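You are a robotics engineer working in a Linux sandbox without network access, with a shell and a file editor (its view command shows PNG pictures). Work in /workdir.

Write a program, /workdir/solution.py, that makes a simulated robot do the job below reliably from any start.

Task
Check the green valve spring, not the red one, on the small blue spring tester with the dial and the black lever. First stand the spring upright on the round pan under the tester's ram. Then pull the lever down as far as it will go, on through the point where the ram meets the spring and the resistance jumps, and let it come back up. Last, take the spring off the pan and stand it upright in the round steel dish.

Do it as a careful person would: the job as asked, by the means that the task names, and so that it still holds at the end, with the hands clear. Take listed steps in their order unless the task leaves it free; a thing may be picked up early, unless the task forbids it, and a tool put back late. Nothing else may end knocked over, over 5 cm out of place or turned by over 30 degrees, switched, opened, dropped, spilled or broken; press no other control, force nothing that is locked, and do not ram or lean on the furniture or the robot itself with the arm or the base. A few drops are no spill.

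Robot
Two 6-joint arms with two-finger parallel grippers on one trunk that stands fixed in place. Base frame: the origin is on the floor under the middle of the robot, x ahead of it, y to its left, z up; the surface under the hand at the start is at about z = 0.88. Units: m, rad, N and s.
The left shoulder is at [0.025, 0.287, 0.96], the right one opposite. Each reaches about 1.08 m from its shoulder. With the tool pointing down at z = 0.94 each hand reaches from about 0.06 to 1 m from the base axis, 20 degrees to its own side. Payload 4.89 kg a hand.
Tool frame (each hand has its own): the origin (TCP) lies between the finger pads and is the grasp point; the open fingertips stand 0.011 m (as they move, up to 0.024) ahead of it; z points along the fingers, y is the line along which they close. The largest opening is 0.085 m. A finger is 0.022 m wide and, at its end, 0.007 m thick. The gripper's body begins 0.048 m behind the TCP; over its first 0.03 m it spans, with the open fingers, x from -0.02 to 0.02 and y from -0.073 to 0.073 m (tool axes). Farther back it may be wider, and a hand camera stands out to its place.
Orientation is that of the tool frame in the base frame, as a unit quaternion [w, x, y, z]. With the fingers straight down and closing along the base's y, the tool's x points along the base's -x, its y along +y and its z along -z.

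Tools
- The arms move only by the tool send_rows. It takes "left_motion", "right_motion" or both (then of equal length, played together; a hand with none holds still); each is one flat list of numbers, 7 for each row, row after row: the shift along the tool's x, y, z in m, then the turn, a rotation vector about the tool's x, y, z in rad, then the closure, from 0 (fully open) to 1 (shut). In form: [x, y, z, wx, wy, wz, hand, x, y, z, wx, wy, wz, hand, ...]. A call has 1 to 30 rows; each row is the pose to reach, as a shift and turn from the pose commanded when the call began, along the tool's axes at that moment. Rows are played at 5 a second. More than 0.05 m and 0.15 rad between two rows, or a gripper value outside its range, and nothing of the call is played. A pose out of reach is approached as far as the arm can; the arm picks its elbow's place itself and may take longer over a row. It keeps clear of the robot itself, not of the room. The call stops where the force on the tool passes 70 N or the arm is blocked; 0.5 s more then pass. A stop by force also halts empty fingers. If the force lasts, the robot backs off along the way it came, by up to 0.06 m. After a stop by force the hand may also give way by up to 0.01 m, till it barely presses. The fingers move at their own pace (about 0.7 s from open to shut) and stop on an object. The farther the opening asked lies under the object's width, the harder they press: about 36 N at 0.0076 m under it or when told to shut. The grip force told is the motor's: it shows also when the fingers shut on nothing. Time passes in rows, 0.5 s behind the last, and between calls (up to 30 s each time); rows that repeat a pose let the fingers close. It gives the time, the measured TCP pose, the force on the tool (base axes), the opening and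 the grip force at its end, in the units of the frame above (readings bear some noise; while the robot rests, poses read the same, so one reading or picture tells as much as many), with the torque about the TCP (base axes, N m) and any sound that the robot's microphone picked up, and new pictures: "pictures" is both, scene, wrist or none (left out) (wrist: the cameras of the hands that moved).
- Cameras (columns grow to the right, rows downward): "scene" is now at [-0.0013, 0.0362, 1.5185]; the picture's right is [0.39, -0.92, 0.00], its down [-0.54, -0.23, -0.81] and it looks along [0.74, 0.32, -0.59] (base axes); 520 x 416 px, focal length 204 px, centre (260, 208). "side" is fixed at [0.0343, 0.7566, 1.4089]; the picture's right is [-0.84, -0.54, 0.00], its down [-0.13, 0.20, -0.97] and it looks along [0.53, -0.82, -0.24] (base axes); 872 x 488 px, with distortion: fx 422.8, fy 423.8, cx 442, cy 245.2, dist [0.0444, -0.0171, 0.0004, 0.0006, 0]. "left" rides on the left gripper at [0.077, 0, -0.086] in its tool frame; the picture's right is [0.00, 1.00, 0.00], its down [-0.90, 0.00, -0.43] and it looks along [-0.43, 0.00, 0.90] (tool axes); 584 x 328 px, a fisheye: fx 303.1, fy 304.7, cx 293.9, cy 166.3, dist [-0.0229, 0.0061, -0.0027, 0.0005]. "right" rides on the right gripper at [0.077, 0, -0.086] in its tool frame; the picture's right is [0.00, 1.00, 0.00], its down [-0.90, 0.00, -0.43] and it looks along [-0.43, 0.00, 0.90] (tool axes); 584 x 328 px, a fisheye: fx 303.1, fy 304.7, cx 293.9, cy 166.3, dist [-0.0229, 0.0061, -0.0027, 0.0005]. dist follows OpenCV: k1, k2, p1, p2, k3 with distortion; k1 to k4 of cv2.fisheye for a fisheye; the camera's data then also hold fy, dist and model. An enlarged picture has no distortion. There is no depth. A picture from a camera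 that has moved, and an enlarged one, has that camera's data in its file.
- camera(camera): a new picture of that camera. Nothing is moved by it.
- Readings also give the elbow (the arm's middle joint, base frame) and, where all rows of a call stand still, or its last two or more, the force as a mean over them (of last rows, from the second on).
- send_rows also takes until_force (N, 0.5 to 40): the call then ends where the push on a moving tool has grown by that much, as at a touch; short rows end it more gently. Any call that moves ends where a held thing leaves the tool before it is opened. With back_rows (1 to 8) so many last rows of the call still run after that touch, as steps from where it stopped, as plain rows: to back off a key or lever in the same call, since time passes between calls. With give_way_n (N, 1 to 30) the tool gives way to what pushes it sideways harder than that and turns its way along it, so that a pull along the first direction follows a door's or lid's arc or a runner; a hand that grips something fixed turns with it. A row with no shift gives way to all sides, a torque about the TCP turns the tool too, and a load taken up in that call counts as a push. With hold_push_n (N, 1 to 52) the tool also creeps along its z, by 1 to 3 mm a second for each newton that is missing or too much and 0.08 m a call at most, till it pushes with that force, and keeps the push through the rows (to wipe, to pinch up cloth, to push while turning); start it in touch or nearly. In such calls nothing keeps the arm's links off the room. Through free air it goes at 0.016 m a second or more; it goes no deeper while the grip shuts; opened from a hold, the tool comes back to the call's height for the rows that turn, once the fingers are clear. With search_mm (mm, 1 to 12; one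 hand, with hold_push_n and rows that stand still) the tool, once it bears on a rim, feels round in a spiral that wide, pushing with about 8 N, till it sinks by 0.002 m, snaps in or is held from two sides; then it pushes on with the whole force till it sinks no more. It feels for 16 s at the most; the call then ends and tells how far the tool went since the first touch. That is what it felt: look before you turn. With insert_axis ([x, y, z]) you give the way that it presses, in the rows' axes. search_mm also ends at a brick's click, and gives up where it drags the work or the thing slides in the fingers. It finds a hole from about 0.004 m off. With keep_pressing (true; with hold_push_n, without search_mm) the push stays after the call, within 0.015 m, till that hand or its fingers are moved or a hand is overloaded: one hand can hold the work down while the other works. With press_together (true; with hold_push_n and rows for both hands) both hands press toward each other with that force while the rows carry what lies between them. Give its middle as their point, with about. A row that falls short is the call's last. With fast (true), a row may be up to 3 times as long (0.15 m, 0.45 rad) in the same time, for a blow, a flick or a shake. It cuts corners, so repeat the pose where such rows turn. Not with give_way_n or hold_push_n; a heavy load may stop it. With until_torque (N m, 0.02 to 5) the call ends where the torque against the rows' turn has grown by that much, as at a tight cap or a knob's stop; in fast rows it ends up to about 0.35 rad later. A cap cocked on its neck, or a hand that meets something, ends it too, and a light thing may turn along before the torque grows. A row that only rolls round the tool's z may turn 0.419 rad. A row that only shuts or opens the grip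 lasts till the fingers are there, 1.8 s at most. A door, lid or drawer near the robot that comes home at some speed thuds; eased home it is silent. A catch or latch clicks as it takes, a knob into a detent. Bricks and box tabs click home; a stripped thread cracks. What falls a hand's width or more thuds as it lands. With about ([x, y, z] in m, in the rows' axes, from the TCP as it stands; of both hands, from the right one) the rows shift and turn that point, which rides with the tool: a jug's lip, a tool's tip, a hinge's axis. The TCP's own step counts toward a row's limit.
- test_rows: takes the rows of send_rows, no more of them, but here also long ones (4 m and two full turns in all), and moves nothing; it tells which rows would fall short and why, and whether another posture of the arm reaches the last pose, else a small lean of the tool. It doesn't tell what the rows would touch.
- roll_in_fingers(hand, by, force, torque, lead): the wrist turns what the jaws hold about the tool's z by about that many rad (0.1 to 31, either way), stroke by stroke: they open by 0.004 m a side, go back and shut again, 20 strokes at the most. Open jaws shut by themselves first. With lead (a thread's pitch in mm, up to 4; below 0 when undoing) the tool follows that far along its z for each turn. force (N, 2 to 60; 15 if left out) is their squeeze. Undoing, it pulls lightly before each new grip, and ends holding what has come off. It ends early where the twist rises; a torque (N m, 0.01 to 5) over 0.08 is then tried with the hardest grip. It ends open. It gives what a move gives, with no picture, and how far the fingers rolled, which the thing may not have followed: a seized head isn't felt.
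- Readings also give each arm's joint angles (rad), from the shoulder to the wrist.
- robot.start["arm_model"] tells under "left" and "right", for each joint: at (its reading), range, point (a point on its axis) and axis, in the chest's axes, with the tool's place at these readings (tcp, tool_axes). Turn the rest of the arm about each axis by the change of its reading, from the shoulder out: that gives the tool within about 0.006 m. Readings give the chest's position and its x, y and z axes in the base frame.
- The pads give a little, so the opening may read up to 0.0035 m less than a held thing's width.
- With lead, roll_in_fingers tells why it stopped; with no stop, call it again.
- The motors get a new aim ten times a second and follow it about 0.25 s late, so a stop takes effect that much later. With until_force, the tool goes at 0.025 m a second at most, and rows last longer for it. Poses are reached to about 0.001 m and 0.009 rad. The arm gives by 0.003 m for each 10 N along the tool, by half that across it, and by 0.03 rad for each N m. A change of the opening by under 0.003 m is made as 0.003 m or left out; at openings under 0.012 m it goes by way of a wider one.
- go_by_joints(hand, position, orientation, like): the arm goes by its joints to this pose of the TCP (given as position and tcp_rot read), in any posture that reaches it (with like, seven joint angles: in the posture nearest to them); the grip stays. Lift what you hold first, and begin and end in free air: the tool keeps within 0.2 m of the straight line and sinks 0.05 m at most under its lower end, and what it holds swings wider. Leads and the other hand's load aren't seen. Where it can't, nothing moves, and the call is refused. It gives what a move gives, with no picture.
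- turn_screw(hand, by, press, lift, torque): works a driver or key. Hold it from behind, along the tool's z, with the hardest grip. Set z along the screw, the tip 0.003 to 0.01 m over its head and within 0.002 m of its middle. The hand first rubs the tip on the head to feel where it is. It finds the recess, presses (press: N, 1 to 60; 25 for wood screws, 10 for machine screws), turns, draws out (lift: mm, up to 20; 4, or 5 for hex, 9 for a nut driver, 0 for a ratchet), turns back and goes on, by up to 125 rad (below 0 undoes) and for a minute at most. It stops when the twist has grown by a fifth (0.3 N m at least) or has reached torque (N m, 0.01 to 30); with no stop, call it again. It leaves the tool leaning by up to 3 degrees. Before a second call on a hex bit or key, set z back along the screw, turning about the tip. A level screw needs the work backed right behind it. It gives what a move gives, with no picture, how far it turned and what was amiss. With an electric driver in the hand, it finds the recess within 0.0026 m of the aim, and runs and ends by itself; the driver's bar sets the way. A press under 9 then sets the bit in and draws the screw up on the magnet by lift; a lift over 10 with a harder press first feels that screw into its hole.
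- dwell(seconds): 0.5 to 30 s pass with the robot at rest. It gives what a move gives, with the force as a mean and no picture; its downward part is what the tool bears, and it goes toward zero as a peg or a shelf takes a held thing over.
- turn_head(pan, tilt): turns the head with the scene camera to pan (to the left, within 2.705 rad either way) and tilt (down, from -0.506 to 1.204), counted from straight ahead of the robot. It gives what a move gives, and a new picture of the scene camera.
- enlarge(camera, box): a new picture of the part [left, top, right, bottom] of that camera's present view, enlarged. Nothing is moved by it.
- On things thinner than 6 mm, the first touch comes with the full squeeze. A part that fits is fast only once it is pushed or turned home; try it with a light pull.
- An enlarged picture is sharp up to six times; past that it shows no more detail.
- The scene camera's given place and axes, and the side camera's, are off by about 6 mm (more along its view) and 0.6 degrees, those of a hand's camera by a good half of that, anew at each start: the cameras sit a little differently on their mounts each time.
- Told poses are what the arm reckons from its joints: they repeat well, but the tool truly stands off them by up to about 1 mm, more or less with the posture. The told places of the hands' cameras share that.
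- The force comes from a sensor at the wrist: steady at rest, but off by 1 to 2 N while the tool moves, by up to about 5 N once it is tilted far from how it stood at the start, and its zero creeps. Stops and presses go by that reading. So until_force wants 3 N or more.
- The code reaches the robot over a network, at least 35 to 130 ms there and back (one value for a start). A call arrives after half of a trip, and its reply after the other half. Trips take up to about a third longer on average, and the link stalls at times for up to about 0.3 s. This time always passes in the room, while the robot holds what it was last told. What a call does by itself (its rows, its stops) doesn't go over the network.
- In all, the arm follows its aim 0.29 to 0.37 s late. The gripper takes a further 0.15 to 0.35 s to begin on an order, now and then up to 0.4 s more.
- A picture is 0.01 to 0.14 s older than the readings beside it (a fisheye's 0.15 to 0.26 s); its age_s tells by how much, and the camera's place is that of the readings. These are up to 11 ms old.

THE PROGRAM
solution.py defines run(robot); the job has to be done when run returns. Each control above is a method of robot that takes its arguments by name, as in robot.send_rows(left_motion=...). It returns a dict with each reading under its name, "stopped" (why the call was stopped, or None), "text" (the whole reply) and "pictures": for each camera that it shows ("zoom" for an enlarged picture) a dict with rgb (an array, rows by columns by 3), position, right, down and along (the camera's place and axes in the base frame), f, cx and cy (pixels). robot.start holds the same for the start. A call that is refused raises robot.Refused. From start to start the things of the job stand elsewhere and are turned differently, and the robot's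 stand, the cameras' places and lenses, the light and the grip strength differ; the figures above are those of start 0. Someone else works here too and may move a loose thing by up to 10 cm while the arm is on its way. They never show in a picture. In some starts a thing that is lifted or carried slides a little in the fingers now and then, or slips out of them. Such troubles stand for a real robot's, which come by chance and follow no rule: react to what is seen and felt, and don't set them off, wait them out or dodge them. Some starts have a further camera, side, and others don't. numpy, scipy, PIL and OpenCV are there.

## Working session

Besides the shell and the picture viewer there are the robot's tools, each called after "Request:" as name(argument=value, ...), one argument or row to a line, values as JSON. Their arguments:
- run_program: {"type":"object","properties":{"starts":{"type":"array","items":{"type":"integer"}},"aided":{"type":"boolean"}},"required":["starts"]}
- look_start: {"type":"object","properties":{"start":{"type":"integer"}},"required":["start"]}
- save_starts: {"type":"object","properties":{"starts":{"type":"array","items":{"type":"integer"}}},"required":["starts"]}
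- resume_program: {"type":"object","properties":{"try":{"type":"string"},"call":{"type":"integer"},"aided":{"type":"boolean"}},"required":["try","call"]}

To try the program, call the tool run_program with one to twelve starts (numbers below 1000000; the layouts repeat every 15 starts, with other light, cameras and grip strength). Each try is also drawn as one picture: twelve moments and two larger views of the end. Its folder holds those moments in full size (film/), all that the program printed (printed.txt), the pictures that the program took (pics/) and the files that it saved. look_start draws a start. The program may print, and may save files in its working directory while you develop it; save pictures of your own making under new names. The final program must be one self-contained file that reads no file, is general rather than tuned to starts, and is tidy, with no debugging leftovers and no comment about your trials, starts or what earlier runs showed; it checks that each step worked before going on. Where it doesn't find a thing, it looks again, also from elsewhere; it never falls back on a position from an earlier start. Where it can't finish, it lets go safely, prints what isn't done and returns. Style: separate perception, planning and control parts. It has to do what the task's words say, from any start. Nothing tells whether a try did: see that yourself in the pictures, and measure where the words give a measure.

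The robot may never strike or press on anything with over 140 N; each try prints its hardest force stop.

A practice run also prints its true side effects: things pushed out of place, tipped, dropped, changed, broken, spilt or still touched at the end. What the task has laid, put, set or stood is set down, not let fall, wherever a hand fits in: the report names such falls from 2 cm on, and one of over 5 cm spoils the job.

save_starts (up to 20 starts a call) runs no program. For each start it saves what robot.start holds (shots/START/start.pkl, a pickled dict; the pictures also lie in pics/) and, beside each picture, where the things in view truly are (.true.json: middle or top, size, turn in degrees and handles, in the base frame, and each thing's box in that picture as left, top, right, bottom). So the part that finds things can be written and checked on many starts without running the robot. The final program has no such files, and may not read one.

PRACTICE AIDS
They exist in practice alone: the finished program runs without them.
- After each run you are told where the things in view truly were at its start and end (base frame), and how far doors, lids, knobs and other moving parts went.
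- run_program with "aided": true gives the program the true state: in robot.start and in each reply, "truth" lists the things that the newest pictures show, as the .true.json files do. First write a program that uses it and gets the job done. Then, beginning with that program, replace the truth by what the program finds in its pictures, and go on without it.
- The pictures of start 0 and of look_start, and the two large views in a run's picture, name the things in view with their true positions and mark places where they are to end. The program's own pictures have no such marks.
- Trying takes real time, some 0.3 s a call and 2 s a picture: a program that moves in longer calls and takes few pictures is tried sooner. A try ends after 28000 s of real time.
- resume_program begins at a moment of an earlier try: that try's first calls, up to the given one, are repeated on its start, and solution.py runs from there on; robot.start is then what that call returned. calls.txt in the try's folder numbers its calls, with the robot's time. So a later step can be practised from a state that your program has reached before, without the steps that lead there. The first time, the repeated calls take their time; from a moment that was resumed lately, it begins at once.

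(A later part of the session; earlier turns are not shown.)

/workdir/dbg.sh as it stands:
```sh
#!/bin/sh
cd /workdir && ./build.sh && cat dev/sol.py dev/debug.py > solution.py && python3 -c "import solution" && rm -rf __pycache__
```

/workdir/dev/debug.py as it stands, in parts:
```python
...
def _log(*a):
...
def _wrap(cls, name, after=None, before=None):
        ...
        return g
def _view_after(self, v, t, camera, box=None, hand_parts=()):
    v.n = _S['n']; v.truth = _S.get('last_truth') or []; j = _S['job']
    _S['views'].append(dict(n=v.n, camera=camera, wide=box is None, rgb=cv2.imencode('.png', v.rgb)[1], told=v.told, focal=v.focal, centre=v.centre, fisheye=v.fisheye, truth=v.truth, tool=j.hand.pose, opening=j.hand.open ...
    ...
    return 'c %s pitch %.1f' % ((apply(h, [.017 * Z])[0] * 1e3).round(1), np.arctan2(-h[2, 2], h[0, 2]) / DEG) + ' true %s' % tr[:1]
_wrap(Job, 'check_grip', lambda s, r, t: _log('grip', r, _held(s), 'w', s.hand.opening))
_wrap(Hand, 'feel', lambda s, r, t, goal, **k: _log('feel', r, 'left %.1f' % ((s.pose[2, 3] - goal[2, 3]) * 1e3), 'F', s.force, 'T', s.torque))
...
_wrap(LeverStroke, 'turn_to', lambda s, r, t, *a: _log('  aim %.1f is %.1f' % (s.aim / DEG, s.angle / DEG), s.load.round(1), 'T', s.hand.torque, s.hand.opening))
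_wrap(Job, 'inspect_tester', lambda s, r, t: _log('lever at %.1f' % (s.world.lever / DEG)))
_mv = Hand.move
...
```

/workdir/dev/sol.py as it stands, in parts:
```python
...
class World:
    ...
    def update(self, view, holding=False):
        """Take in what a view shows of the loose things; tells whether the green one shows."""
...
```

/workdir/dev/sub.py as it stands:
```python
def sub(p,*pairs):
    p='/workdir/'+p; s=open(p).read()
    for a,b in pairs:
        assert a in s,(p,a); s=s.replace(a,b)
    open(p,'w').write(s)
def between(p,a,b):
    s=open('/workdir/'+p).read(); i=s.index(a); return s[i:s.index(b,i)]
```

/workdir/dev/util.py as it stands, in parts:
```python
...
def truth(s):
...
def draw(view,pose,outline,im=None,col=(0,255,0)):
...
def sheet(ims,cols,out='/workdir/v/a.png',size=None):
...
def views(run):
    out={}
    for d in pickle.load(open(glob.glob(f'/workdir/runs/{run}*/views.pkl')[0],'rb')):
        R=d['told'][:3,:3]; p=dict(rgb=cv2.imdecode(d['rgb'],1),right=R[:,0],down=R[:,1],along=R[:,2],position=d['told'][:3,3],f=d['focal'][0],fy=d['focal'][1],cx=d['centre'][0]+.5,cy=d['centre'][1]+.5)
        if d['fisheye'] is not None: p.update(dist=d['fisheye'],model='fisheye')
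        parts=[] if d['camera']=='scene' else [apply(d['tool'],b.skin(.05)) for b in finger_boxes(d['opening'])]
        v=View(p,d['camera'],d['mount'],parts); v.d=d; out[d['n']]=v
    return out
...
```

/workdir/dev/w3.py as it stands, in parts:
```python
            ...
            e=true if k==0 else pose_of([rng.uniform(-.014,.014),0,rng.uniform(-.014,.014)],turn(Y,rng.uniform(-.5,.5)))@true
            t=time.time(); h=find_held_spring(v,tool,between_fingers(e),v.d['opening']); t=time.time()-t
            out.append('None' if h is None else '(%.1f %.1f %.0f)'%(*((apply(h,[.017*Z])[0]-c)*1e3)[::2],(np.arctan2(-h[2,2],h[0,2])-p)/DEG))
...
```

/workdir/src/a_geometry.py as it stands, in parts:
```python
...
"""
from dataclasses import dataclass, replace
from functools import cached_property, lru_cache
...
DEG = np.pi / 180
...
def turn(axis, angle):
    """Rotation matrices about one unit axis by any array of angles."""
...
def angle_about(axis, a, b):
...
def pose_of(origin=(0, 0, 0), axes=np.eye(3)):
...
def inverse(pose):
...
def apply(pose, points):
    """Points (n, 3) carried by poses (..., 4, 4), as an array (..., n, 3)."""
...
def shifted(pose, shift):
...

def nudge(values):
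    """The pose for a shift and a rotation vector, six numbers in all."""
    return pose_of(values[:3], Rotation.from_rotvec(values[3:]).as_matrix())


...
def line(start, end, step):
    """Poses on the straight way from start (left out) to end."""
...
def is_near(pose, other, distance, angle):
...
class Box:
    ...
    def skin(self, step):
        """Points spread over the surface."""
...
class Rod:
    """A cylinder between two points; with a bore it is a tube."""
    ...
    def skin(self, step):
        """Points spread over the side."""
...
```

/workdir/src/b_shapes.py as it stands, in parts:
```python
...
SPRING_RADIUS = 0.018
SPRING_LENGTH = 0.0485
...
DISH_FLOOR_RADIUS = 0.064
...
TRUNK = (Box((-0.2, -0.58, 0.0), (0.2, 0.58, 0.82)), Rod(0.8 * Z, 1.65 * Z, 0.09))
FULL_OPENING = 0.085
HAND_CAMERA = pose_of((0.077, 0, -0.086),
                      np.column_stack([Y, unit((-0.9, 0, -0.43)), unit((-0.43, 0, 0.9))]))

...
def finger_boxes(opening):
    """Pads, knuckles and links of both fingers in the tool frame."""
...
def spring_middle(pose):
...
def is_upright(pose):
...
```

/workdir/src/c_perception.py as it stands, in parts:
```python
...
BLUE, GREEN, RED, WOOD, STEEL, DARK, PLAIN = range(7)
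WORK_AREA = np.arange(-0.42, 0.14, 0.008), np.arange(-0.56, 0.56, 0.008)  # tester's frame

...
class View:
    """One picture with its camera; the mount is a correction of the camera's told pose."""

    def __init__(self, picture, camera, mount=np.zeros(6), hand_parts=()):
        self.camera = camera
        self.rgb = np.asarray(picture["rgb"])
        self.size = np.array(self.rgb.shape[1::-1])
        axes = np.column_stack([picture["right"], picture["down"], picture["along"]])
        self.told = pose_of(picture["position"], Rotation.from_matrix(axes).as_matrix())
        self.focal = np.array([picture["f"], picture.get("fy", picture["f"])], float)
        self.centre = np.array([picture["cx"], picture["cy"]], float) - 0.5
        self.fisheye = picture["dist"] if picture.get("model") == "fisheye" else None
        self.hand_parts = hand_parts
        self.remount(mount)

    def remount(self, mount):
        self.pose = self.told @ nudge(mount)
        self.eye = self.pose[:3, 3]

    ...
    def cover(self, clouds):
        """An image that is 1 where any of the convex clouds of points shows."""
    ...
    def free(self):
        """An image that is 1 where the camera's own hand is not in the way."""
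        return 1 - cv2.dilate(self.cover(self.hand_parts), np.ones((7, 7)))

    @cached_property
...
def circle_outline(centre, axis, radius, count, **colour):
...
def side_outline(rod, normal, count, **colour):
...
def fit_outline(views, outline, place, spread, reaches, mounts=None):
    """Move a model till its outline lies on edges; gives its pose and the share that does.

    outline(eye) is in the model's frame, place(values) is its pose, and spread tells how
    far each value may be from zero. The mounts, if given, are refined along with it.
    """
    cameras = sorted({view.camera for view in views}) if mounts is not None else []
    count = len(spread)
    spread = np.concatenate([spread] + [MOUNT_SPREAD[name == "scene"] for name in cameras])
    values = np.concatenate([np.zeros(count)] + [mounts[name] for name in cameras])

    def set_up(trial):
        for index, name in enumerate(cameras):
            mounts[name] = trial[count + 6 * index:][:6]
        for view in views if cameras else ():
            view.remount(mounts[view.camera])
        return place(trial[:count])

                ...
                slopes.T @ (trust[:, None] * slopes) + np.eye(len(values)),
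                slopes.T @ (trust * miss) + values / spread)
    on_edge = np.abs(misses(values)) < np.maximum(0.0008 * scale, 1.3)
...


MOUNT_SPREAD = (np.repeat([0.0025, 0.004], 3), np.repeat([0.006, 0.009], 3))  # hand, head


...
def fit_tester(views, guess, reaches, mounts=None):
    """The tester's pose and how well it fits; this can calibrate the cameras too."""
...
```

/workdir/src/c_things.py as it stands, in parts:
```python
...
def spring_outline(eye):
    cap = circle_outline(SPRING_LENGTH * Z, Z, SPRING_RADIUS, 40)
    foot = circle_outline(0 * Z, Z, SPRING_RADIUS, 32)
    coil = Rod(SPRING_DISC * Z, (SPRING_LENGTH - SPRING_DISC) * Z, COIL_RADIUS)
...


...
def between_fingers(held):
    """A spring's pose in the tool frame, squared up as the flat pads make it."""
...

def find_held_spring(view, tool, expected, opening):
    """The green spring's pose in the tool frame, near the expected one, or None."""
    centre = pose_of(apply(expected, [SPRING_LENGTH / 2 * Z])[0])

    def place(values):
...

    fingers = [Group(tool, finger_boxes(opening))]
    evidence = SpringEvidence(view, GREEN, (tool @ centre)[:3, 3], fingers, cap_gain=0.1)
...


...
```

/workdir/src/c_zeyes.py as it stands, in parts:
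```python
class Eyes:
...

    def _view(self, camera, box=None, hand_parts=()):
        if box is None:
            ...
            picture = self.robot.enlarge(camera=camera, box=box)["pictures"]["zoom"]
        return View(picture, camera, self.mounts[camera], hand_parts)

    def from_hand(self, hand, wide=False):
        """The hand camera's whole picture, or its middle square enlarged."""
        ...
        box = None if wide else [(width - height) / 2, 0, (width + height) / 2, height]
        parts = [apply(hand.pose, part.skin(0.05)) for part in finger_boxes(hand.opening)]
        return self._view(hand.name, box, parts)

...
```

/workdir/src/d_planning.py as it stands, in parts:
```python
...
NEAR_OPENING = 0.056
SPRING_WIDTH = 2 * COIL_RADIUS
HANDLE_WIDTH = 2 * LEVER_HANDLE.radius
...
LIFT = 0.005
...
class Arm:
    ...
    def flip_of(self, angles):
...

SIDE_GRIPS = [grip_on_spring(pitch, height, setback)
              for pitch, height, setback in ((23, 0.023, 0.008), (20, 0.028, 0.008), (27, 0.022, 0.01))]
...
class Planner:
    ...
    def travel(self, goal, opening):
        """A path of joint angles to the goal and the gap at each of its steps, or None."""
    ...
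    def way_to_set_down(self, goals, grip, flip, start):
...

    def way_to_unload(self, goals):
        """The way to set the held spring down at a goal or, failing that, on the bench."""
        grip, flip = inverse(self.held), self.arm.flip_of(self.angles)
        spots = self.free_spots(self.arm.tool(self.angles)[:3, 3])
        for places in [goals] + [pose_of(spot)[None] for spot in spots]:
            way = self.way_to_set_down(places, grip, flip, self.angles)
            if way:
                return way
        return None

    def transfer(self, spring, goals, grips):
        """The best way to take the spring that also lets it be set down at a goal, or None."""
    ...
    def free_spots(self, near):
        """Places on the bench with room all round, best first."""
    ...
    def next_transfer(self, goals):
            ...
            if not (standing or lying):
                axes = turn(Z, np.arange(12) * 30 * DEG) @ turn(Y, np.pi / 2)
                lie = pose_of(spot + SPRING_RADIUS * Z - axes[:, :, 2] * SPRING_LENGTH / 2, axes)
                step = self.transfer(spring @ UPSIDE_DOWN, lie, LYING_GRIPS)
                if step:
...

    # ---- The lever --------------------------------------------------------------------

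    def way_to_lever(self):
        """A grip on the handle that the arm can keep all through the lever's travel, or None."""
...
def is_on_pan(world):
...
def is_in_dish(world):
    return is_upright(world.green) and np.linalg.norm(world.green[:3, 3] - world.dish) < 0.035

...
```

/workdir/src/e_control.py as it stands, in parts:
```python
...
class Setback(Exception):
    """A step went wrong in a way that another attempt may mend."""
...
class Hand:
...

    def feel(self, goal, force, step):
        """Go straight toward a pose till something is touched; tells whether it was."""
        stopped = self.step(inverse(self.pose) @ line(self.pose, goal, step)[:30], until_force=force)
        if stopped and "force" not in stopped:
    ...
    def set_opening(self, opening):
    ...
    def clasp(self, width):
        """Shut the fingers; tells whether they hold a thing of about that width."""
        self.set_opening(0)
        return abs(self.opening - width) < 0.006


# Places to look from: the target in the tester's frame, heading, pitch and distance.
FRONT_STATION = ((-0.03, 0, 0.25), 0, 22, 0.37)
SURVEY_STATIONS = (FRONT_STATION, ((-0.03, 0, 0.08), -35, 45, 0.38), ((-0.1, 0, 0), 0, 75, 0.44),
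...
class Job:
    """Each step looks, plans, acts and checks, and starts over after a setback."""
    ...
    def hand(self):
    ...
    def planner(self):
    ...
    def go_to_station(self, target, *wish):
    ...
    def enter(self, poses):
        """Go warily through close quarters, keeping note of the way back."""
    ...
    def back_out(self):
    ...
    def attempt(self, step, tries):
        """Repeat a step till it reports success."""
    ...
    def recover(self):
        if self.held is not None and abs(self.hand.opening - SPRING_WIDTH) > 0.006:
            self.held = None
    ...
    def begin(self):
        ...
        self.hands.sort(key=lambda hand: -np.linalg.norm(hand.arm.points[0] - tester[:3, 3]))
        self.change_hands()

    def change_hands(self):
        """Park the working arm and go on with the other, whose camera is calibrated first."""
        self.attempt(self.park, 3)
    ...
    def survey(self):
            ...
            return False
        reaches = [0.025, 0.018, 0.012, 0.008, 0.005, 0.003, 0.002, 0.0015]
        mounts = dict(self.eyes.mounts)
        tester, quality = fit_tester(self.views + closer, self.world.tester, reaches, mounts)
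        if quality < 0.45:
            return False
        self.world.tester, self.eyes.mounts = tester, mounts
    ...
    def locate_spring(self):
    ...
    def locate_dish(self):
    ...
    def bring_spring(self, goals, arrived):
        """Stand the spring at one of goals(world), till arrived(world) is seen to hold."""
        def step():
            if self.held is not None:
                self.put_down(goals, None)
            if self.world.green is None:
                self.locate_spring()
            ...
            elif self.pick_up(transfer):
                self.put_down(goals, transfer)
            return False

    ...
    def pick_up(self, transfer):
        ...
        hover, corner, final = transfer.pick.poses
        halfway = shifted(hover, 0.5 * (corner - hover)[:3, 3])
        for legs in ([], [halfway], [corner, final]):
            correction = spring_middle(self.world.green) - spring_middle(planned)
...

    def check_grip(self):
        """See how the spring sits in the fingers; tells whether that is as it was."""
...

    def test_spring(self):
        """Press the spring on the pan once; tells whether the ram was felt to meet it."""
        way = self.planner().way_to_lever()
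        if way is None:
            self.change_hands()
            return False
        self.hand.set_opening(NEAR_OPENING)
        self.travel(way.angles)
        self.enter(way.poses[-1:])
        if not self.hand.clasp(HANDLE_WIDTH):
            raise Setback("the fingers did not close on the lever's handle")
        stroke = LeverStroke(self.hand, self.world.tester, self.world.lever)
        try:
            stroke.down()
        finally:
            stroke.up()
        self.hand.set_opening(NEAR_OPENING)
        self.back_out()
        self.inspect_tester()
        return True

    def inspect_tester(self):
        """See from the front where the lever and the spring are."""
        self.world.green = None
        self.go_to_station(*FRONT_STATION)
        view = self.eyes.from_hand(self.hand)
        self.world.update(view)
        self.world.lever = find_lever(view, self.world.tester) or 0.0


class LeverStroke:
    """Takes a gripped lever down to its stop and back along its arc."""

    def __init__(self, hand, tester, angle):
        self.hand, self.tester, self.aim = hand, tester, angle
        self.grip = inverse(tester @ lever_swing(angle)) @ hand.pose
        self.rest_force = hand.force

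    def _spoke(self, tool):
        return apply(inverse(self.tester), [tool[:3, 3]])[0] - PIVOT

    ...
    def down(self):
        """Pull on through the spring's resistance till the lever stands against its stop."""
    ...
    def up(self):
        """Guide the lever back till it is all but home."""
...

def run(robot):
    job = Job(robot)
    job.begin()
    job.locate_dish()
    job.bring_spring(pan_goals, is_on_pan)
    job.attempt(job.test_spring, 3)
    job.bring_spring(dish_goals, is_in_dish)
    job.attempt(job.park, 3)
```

View /workdir/v/a.png

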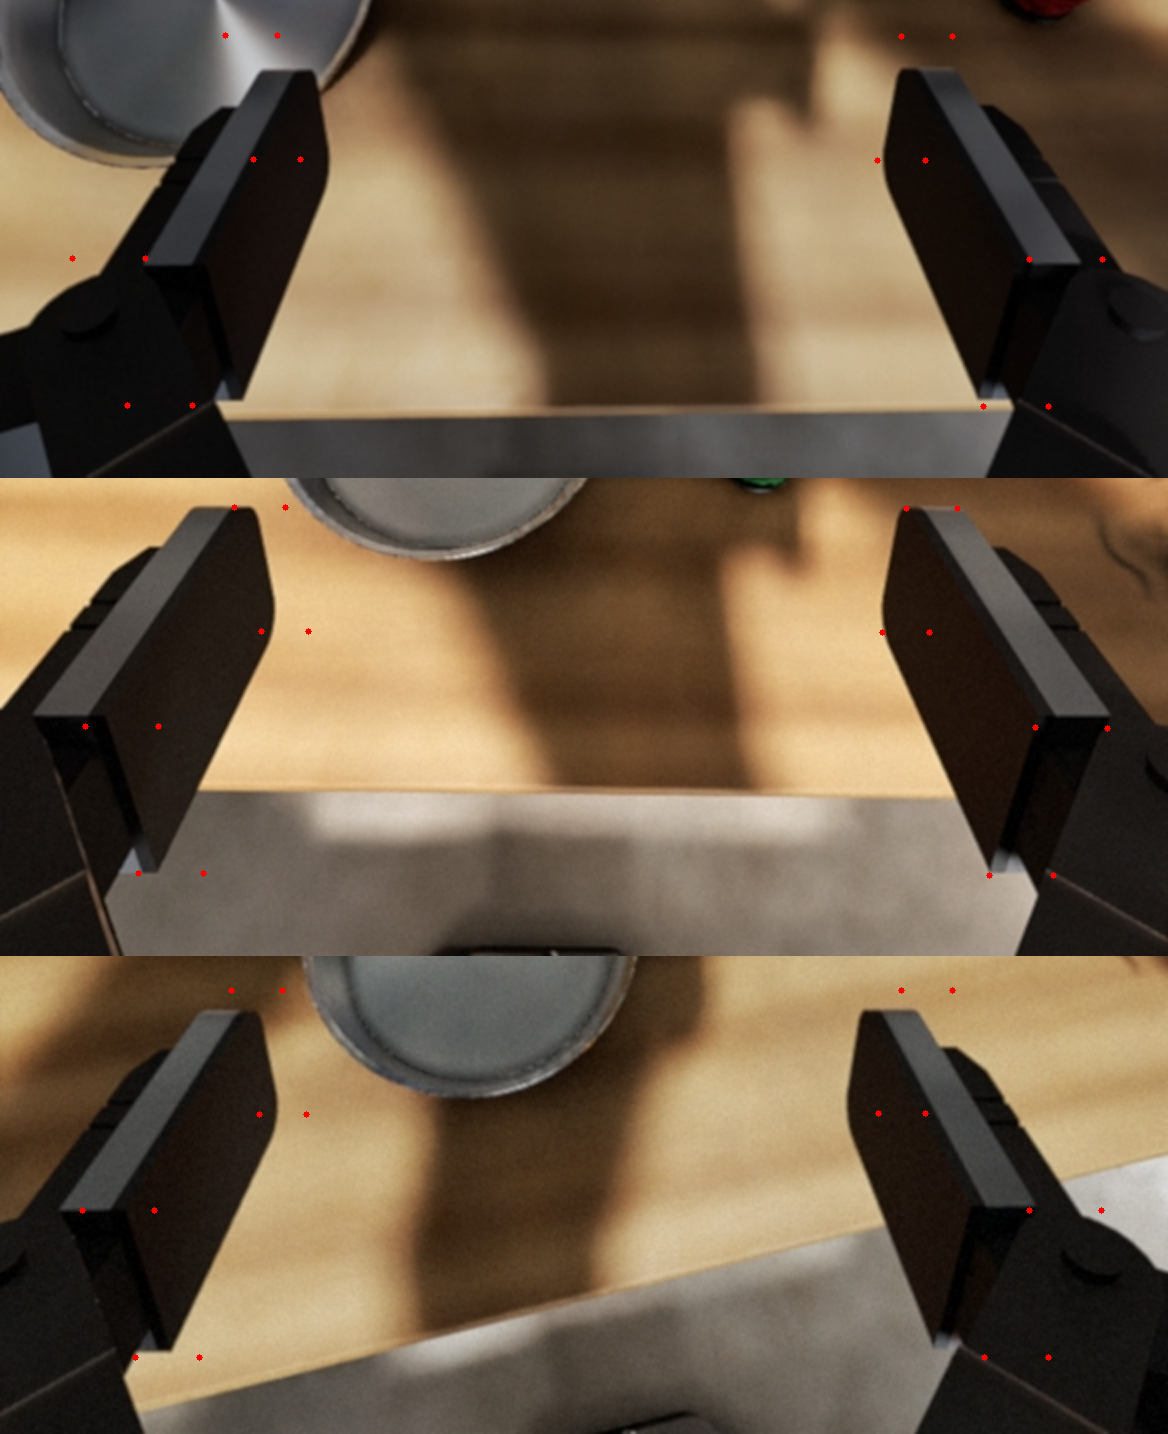

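```bash
cd /workdir/dev && python3 - <<'E'
from sub import *
sub('src/b_shapes.py',("FULL_OPENING = 0.085\n","FULL_OPENING = 0.085\nOPEN_PAD = Box((-0.011, 0.0425, -0.0265), (0.011, 0.0492, 0.011))\n"))
sub('src/c_perception.py',
('''    def remount(self, mount):
        self.pose = self.told @ nudge(mount)
''','''    def remount(self, mount):
        self.pose = self.told @ MOUNT_CENTRE @ nudge(mount) @ inverse(MOUNT_CENTRE)
'''),
('''WORK_AREA = np''','''MOUNT_CENTRE = pose_of(inverse(HAND_CAMERA)[:3, 3])  # a mount's turn leaves the fingers in place
MOUNT_SPREAD = (np.repeat([0.0004, 0.005], 3), np.repeat([0.006, 0.009], 3))  # hand, head
WORK_AREA = np'''),
('''MOUNT_SPREAD = (np.repeat([0.0025, 0.004], 3), np.repeat([0.006, 0.009], 3))  # hand, head
''','''def pad_outline(eye):
    """The edges of both open finger pads that the hand's camera sees, in the tool frame."""
    (under, inner, back), (top, outer, tip) = OPEN_PAD.low, OPEN_PAD.high
    edges = [((under, inner, back), (under, inner, tip - 0.004), -X - Y, DARK),
             ((under + 0.003, inner, tip), (top - 0.003, inner, tip), Z - Y, DARK),
             ((top, inner, tip), (top, outer, tip), Z, PLAIN),
             ((top, inner, back), (top, outer, back), -Z, PLAIN)]
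    return np.vstack([side_outline(Rod(side * start, side * end, 0), side * outward, 10, colour=colour)
                      for side in (X + Y + Z, X - Y + Z) for start, end, outward, colour in edges])


def fit_hand_mount(views, tool):
    """A hand camera's shift on its mount, from views that end with one at that tool pose."""
    view = copy(views[-1])
    view.rgb, view.hand_parts = np.max([each.rgb for each in views], axis=0), ()
    view.remount(np.zeros(6))

    def silhouette(eye):
        return pad_outline(eye)[pad_outline(eye)[:, 9] == DARK]

    rough, _ = fit_outline([view], silhouette, lambda shift: tool @ pose_of(shift), [0.01] * 3,
                           [0.011, 0.008, 0.005, 0.003, 0.002, 0.001])
    pose, quality = fit_outline([view], pad_outline, lambda shift: rough @ pose_of(shift), [0.003] * 3,
                                [0.002, 0.0012, 0.0006, 0.0004])
    return np.append((tool - pose)[:3, 3] @ view.told[:3, :3], np.zeros(3)), quality
'''),
('''    values = np.concatenate([np.zeros(count)] + [mounts[name] for name in cameras])
''','''    values = prior = np.concatenate([np.zeros(count)] + [mounts[name] for name in cameras])
'''),
("(trust * miss) + values / spread)","(trust * miss) + (values - prior) / spread)"))
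sub('src/a_geometry.py',("from dataclasses","from copy import copy\nfrom dataclasses"))
sub('src/c_things.py',("foot = circle_outline(0 * Z, Z, SPRING_RADIUS, 32)","foot = circle_outline(0 * Z, Z, SPRING_RADIUS, 32, colour=GREEN, inside=False)") if 0 else ("foot = circle_outline(0 * Z, Z, SPRING_RADIUS, 32)","foot = circle_outline(0 * Z, Z, SPRING_RADIUS, 32, colour=DARK)"))
E
cd /workdir && ./build.sh && cd dev && cat > w6.py <<'E'
from util import *
import sys
ims=[]
for r in sys.argv[1:]:
    V=views(r); s=int(glob.glob(f'/workdir/runs/{r}*')[0].split('start')[1]); T,g,di=truth(s)
    tr=[t for v in V.values() for t in v.d['truth'] if t['name']=='spring tester pan']
    if tr: T[:2,3]=tr[0]['top'][:2]
    for cam in('left','right'):
        vs=[v for n,v in V.items() if v.camera==cam and not v.d['wide'] and n+1 in V and V[n+1].d['wide']][:4]
        if not vs: continue
        tool=vs[-1].d['tool']; m,q=fit_hand_mount(vs,tool)
        v=copy(vs[-1]); v.rgb=np.max([e.rgb for e in vs],0); v.remount(m); ims.append(draw(v,tool,pad_outline)[340:])
        mounts={cam:m,'scene':np.zeros(6)}; al=[V[min(V)]]+vs
        for v in al: v.remount(mounts[v.camera])
        P,q2=fit_tester(al,V[min(V)+1].d['tester'],[0.025, 0.018, 0.012, 0.008, 0.005, 0.003, 0.002, 0.0015],mounts)
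        print(r,cam,(m[:3]*1e3).round(1),'q %.2f'%q,'->',(mounts[cam]*1e3).round(1),'tester',((P-T)[:3,3]*1e3).round(1),'yaw %.2f q %.2f'%(angle_about(Z,T[:3,0],P[:3,0])/DEG,q2))
sheet(ims[:8],2)
E
python3 w6.py 009 010
```

```text
009 right [-2.6 -3.7 -5.6] q 0.77 -> [-2.9 -3.5 -6.1  0.3 -5.8  5.8] tester [-1.   0.4  0.6] yaw 0.01 q 0.82
010 left [ 4.5 -0.7 -2. ] q 0.76 -> [ 4.6 -0.6 -2.4  2.8  8.5  4.2] tester [-0.7 -1.1  0.6] yaw -0.43 q 0.84
010 right [2.5 3.6 5.8] q 0.70 -> [ 2.4  4.   5.3  1.1 -0.6  0.1] tester [-0.6 -0.1  2.1] yaw -0.07 q 0.87
```

View /workdir/v/a.png

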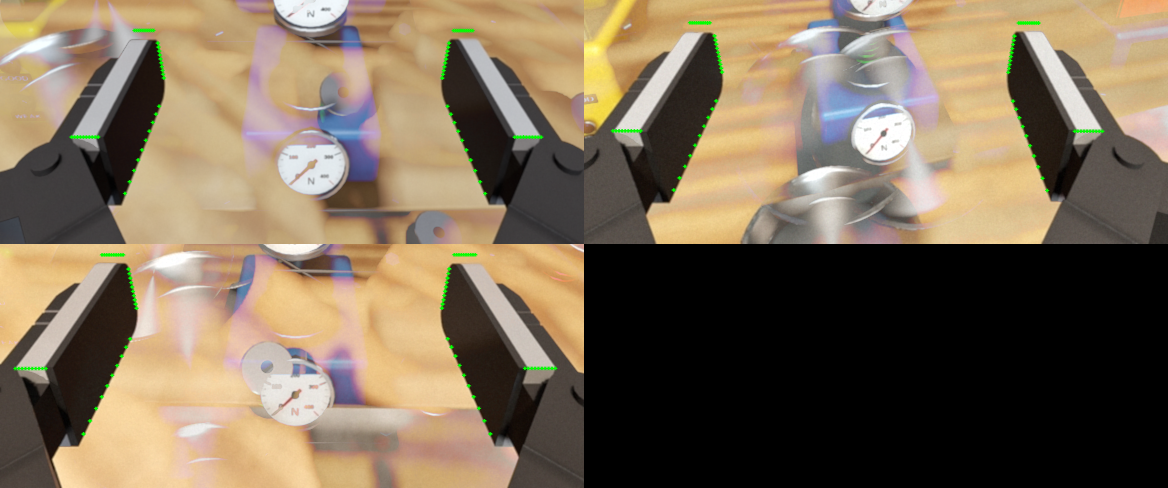

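```bash
cd /workdir/dev && python3 - <<'E'
from sub import *
sub('src/c_perception.py',
('''             ((top, inner, tip), (top, outer, tip), Z, PLAIN),
''',''),
('''mount=np.zeros(6), hand_parts=()):
        self.camera = camera
''','''mount=np.zeros(6), tool=None, opening=None):
        self.camera, self.tool, self.opening = camera, tool, opening
'''),
('''        self.hand_parts = hand_parts
''',''),
('''        return 1 - cv2.dilate(self.cover(self.hand_parts), np.ones((7, 7)))
''','''        fingers = [] if self.tool is None else finger_boxes(self.opening)
        hidden = self.cover([apply(self.tool, box.skin(0.05)) for box in fingers])
        return 1 - cv2.dilate(hidden, np.ones((7, 7)))
'''),
(between('src/c_perception.py','def fit_hand_mount','    def silhouette'),'''def fit_hand_mount(views):
    """How a hand's camera is shifted on its mount, from its views of the open fingers."""
    view, tool = copy(views[-1]), views[-1].tool
    view.rgb, view.tool = np.max([each.rgb for each in views], axis=0), None
    view.remount(np.zeros(6))

'''))
sub('src/c_things.py',
("def find_held_spring(view, tool, expected, opening):","def find_held_spring(view, expected):"),
("    centre = pose_of(apply(expected, [SPRING_LENGTH / 2 * Z])[0])\n","    tool, centre = view.tool, pose_of(spring_middle(expected))\n"),
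("finger_boxes(opening))]","finger_boxes(view.opening))]"))
sub('src/c_zeyes.py',
("def _view(self, camera, box=None, hand_parts=()):","def _view(self, camera, box, *hand):"),
("self.mounts[camera], hand_parts)","self.mounts[camera], *hand)"),
('''        parts = [apply(hand.pose, part.skin(0.05)) for part in finger_boxes(hand.opening)]
        return self._view(hand.name, box, parts)''','''        return self._view(hand.name, box, hand.pose, hand.opening)'''))
sub('src/d_planning.py',
(between('src/d_planning.py','    def way_to_unload','    def transfer'),'''    def way_to_unload(self, goals):
        """The way to set the held spring down at a goal or, failing that, on the bench."""
        grip, flip = inverse(self.held), self.arm.flip_of(self.angles)
        spots = self.free_spots(self.arm.tool(self.angles)[:3, 3])
        choices = [goals, *(pose_of(spot)[None] for spot in spots), *map(lying_at, spots)]
        ways = (self.way_to_set_down(places, grip, side * flip, self.angles)
                for places, side in product(choices, (1, -1)))
        return next(filter(None, ways), None)

'''),
('''                axes = turn(Z, np.arange(12) * 30 * DEG) @ turn(Y, np.pi / 2)
                lie = pose_of(spot + SPRING_RADIUS * Z - axes[:, :, 2] * SPRING_LENGTH / 2, axes)
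''','''                lie = lying_at(spot)
'''),
('''SIDE_GRIPS = [''','''def lying_at(spot):
    """Poses of a spring that lies on a spot of the bench, at every heading."""
    axes = turn(Z, np.arange(12) * 30 * DEG) @ turn(Y, np.pi / 2)
    return pose_of(spot + SPRING_RADIUS * Z - axes[:, :, 2] * SPRING_LENGTH / 2, axes)


SIDE_GRIPS = ['''),
('''    return is_upright(world.green) and np.linalg.norm(world.green[:3, 3] - world.dish) < 0.035''',
'''    offset = world.green[:2, 3] - world.dish[:2]
    return is_upright(world.green) and np.linalg.norm(offset) < DISH_FLOOR_RADIUS - SPRING_RADIUS'''))
sub('src/e_control.py',
('''        reaches = [0.025, 0.018, 0.012, 0.008, 0.005, 0.003, 0.002, 0.0015]
        mounts = dict(self.eyes.mounts)
''','''        mount, pad_quality = fit_hand_mount(closer)
        mounts = {**self.eyes.mounts, self.hand.name: mount}
        for view in closer:
            view.remount(mount)
        reaches = [0.025, 0.018, 0.012, 0.008, 0.005, 0.003, 0.002, 0.0015]
'''),
("        if quality < 0.45:\n","        if min(quality, pad_quality) < 0.45:\n"),
(between('src/e_control.py','    def check_grip','    # ---- The lever ---'),'''    def grip_stays(self):
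        """Look again; tells whether the held spring and the dish are as they were."""
        held, dish = self.held, self.world.dish
        view = self.eyes.from_hand(self.hand)
        if not self.hand.holds(SPRING_WIDTH):
            raise Setback("the spring is no longer in the fingers")
        self.world.update(view, holding=True)
        seen = find_held_spring(view, held)
        self.held = held if seen is None else seen
        return is_near(held, self.held, 0.004, 0.07) and np.linalg.norm(self.world.dish - dish) < 0.005

    def put_down(self, goals):
        """Set the held spring down at one of goals(world) or, failing that, on the bench."""
        self.grip_stays()
        for patience in reversed(range(5)):
            way = self.planner().way_to_unload(goals(self.world))
            if way is None:
                raise Setback("there is no way to set the spring down")
            hover, corner, final = way.poses
            self.travel(way.angles)
            if patience and not self.grip_stays():
                continue
            self.enter([halfway(hover, corner)])
            if not patience or self.grip_stays():
                break
            self.back_out()
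        self.enter([corner, shifted(final, LIFT * Z)] if corner[2, 3] > final[2, 3] + 0.01 else [corner])
        if not self.hand.feel(shifted(final, -0.012 * Z), step=0.0012):
            raise Setback("the spring met nothing to stand on")
        self.let_go()

    def let_go(self):
        self.hand.set_opening(NEAR_OPENING)
        self.held = None
        self.back_out()

'''),
('''                self.put_down(goals, None)
''','''                self.put_down(goals)
'''),
('''                self.put_down(goals, transfer)
''','''                self.put_down(goals if transfer.direct else lambda world: transfer.goals)
'''),
('''        halfway = shifted(hover, 0.5 * (corner - hover)[:3, 3])
        for legs in ([], [halfway], [corner, final]):''','''        for legs in ([], [halfway(hover, corner)], [corner, final]):'''),
('''    def feel(self, goal, force, step):
        """Go straight toward a pose till something is touched; tells whether it was."""
        stopped = self.step(inverse(self.pose) @ line(self.pose, goal, step)[:30], until_force=force)''',
'''    def feel(self, goal, step):
        """Go straight toward a pose till something is touched; tells whether it was."""
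        stopped = self.step(inverse(self.pose) @ line(self.pose, goal, step)[:30], until_force=4)'''),
('''        self.set_opening(0)
        return abs(self.opening - width) < 0.006
''','''        self.set_opening(0)
        return self.holds(width)

    def holds(self, width):
        return self.closure == 1 and abs(self.opening - width) < 0.006
'''),
("if self.held is not None and abs(self.hand.opening - SPRING_WIDTH) > 0.006:","if not self.hand.holds(SPRING_WIDTH):"),
(between('src/e_control.py','    def test_spring','class LeverStroke'),'''    def test_spring(self):
        """Press the spring on the pan; tells whether it stayed there and the lever is back up."""
        self.bring_spring(pan_goals, is_on_pan)
        way = self.planner().way_to_lever()
        if way is None:
            self.change_hands()
            return False
        self.hand.set_opening(NEAR_OPENING)
        self.travel(way.angles)
        self.enter(way.poses[-1:])
        if not self.hand.clasp(HANDLE_WIDTH):
            raise Setback("the fingers did not close on the lever's handle")
        stroke = LeverStroke(self.hand, self.world.tester, self.world.lever)
        self.world.green = None
        try:
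            stroke.down()
        finally:
            stroke.up()
        self.let_go()
        self.go_to_station(*FRONT_STATION)
        angle = find_lever(self.eyes.from_hand(self.hand), self.world.tester)
        self.world.lever = angle if angle is not None and angle > 5 * DEG else 0.0
        self.locate_spring()
        return self.world.lever == 0 and is_on_pan(self.world)

    # ---- Giving up --------------------------------------------------------------------

    def make_safe(self):
        """Set down what is held, as well as can be, and take the hand away."""
        def unload():
            if self.held is not None:
                self.put_down(lambda world: np.empty((0, 4, 4)))
            return True

        def lower():
            if self.held is not None and self.hand.feel(shifted(self.hand.pose, -0.09 * Z), step=0.003):
                self.way_out.append(shifted(self.hand.pose, 0.08 * Z))
                self.let_go()
            return self.held is None

        for step, tries in ((unload, 2), (lower, 8), (self.park, 2)):
            with suppress(Stuck):
                self.attempt(step, tries)


'''),
(open('/workdir/src/e_control.py').read().split('def run(robot):')[1],'''
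    job = Job(robot)
    steps = [("find the tester and the dish", job.begin),
             ("stand the green spring on the pan", lambda: job.bring_spring(pan_goals, is_on_pan)),
             ("pull the lever and let it come back up", lambda: job.attempt(job.test_spring, 4)),
             ("stand the spring in the dish", lambda: job.bring_spring(dish_goals, is_in_dish)),
             ("take the hand away", lambda: job.attempt(job.park, 3))]
    for index, (_, step) in enumerate(steps):
        try:
            step()
        except (Stuck, robot.Refused) as reason:
            if job.world is not None and job.world.clutter is not None:
                job.make_safe()
            print(f"Stopped: {reason}. Not done:", "; ".join(name for name, _ in steps[index:]))
            return
    print("Done: the spring was tested and stands in the dish.")
'''),
('''        self.change_hands()

    def change_hands''','''        self.change_hands()
        self.locate_dish()

    def change_hands'''))
sub('src/a_geometry.py',("from copy","from contextlib import suppress\nfrom copy"),
('''def nudge(''','''def halfway(start, end):
    return shifted(start, (end - start)[:3, 3] / 2)


def nudge('''))
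sub('dev/debug.py',("def _view_after(self, v, t, camera, box=None, hand_parts=()):","def _view_after(self, v, t, camera, box, *hand):"),
("_wrap(Job, 'check_grip'","_wrap(Job, 'grip_stays'"),
("_wrap(Job, 'inspect_tester', lambda s, r, t: _log('lever at %.1f' % (s.world.lever / DEG)))","""_fl = find_lever
def find_lever(*a):
    r = _fl(*a); _log('lever at', r and round(r / DEG, 1)); return r
_fm = fit_hand_mount
def fit_hand_mount(*a):
    r = _fm(*a); _log('pads', r[0][:3] * 1e3, round(r[1], 2)); return r
_fh = find_held_spring
def find_held_spring(*a):
    r = _fh(*a)
    if r is None: _log('HELD NOT SEEN')
    return r"""))
sub('dev/util.py',("""        parts=[] if d['camera']=='scene' else [apply(d['tool'],b.skin(.05)) for b in finger_boxes(d['opening'])]
        v=View(p,d['camera'],d['mount'],parts)""","""        v=View(p,d['camera'],d['mount'],*(() if d['camera']=='scene' else (d['tool'],d['opening'])))"""))
sub('dev/w3.py',("find_held_spring(v,tool,between_fingers(e),v.d['opening'])","find_held_spring(v,between_fingers(e))"))
sub('dev/w6.py',("fit_hand_mount(vs,tool)","fit_hand_mount(vs)"))
E
cd /workdir && ./dbg.sh && cd dev && python3 w6.py 009 010 && python3 w3.py 010
```

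```text
009 right [-2.6 -3.7 -5.6] q 0.95 -> [-2.9 -3.5 -6.1  0.3 -5.7  5.8] tester [-1.   0.4  0.6] yaw 0.01 q 0.82
010 left [ 4.5 -0.6 -2. ] q 0.99 -> [ 4.6 -0.5 -2.4  2.9  8.5  4.2] tester [-0.7 -1.1  0.7] yaw -0.43 q 0.84
010 right [2.5 3.6 5.8] q 0.94 -> [ 2.4  4.   5.3  1.1 -0.6  0.1] tester [-0.6 -0.1  2.1] yaw -0.07 q 0.87
010 31 (0.3 -1.0 -2) (0.2 -0.3 -1) (1.1 -2.0 -0) (0.4 -1.2 -2) (0.1 -0.5 -2) 0.9s
010 33 (1.6 -2.0 1) (1.6 -2.1 1) (1.6 -2.1 1) (0.6 -0.7 -1) (0.3 -0.4 -1) 0.9s
010 107 (-0.5 0.2 -1) (-0.7 0.6 -1) (0.6 -1.1 1) (-0.4 -0.1 -1) (-0.3 -0.1 -1) 0.9s
010 109 (1.7 -1.1 -0) (0.8 -0.0 -1) (2.2 -1.7 -0) (2.0 -1.4 -0) (1.4 -1.0 -1) 0.8s
```

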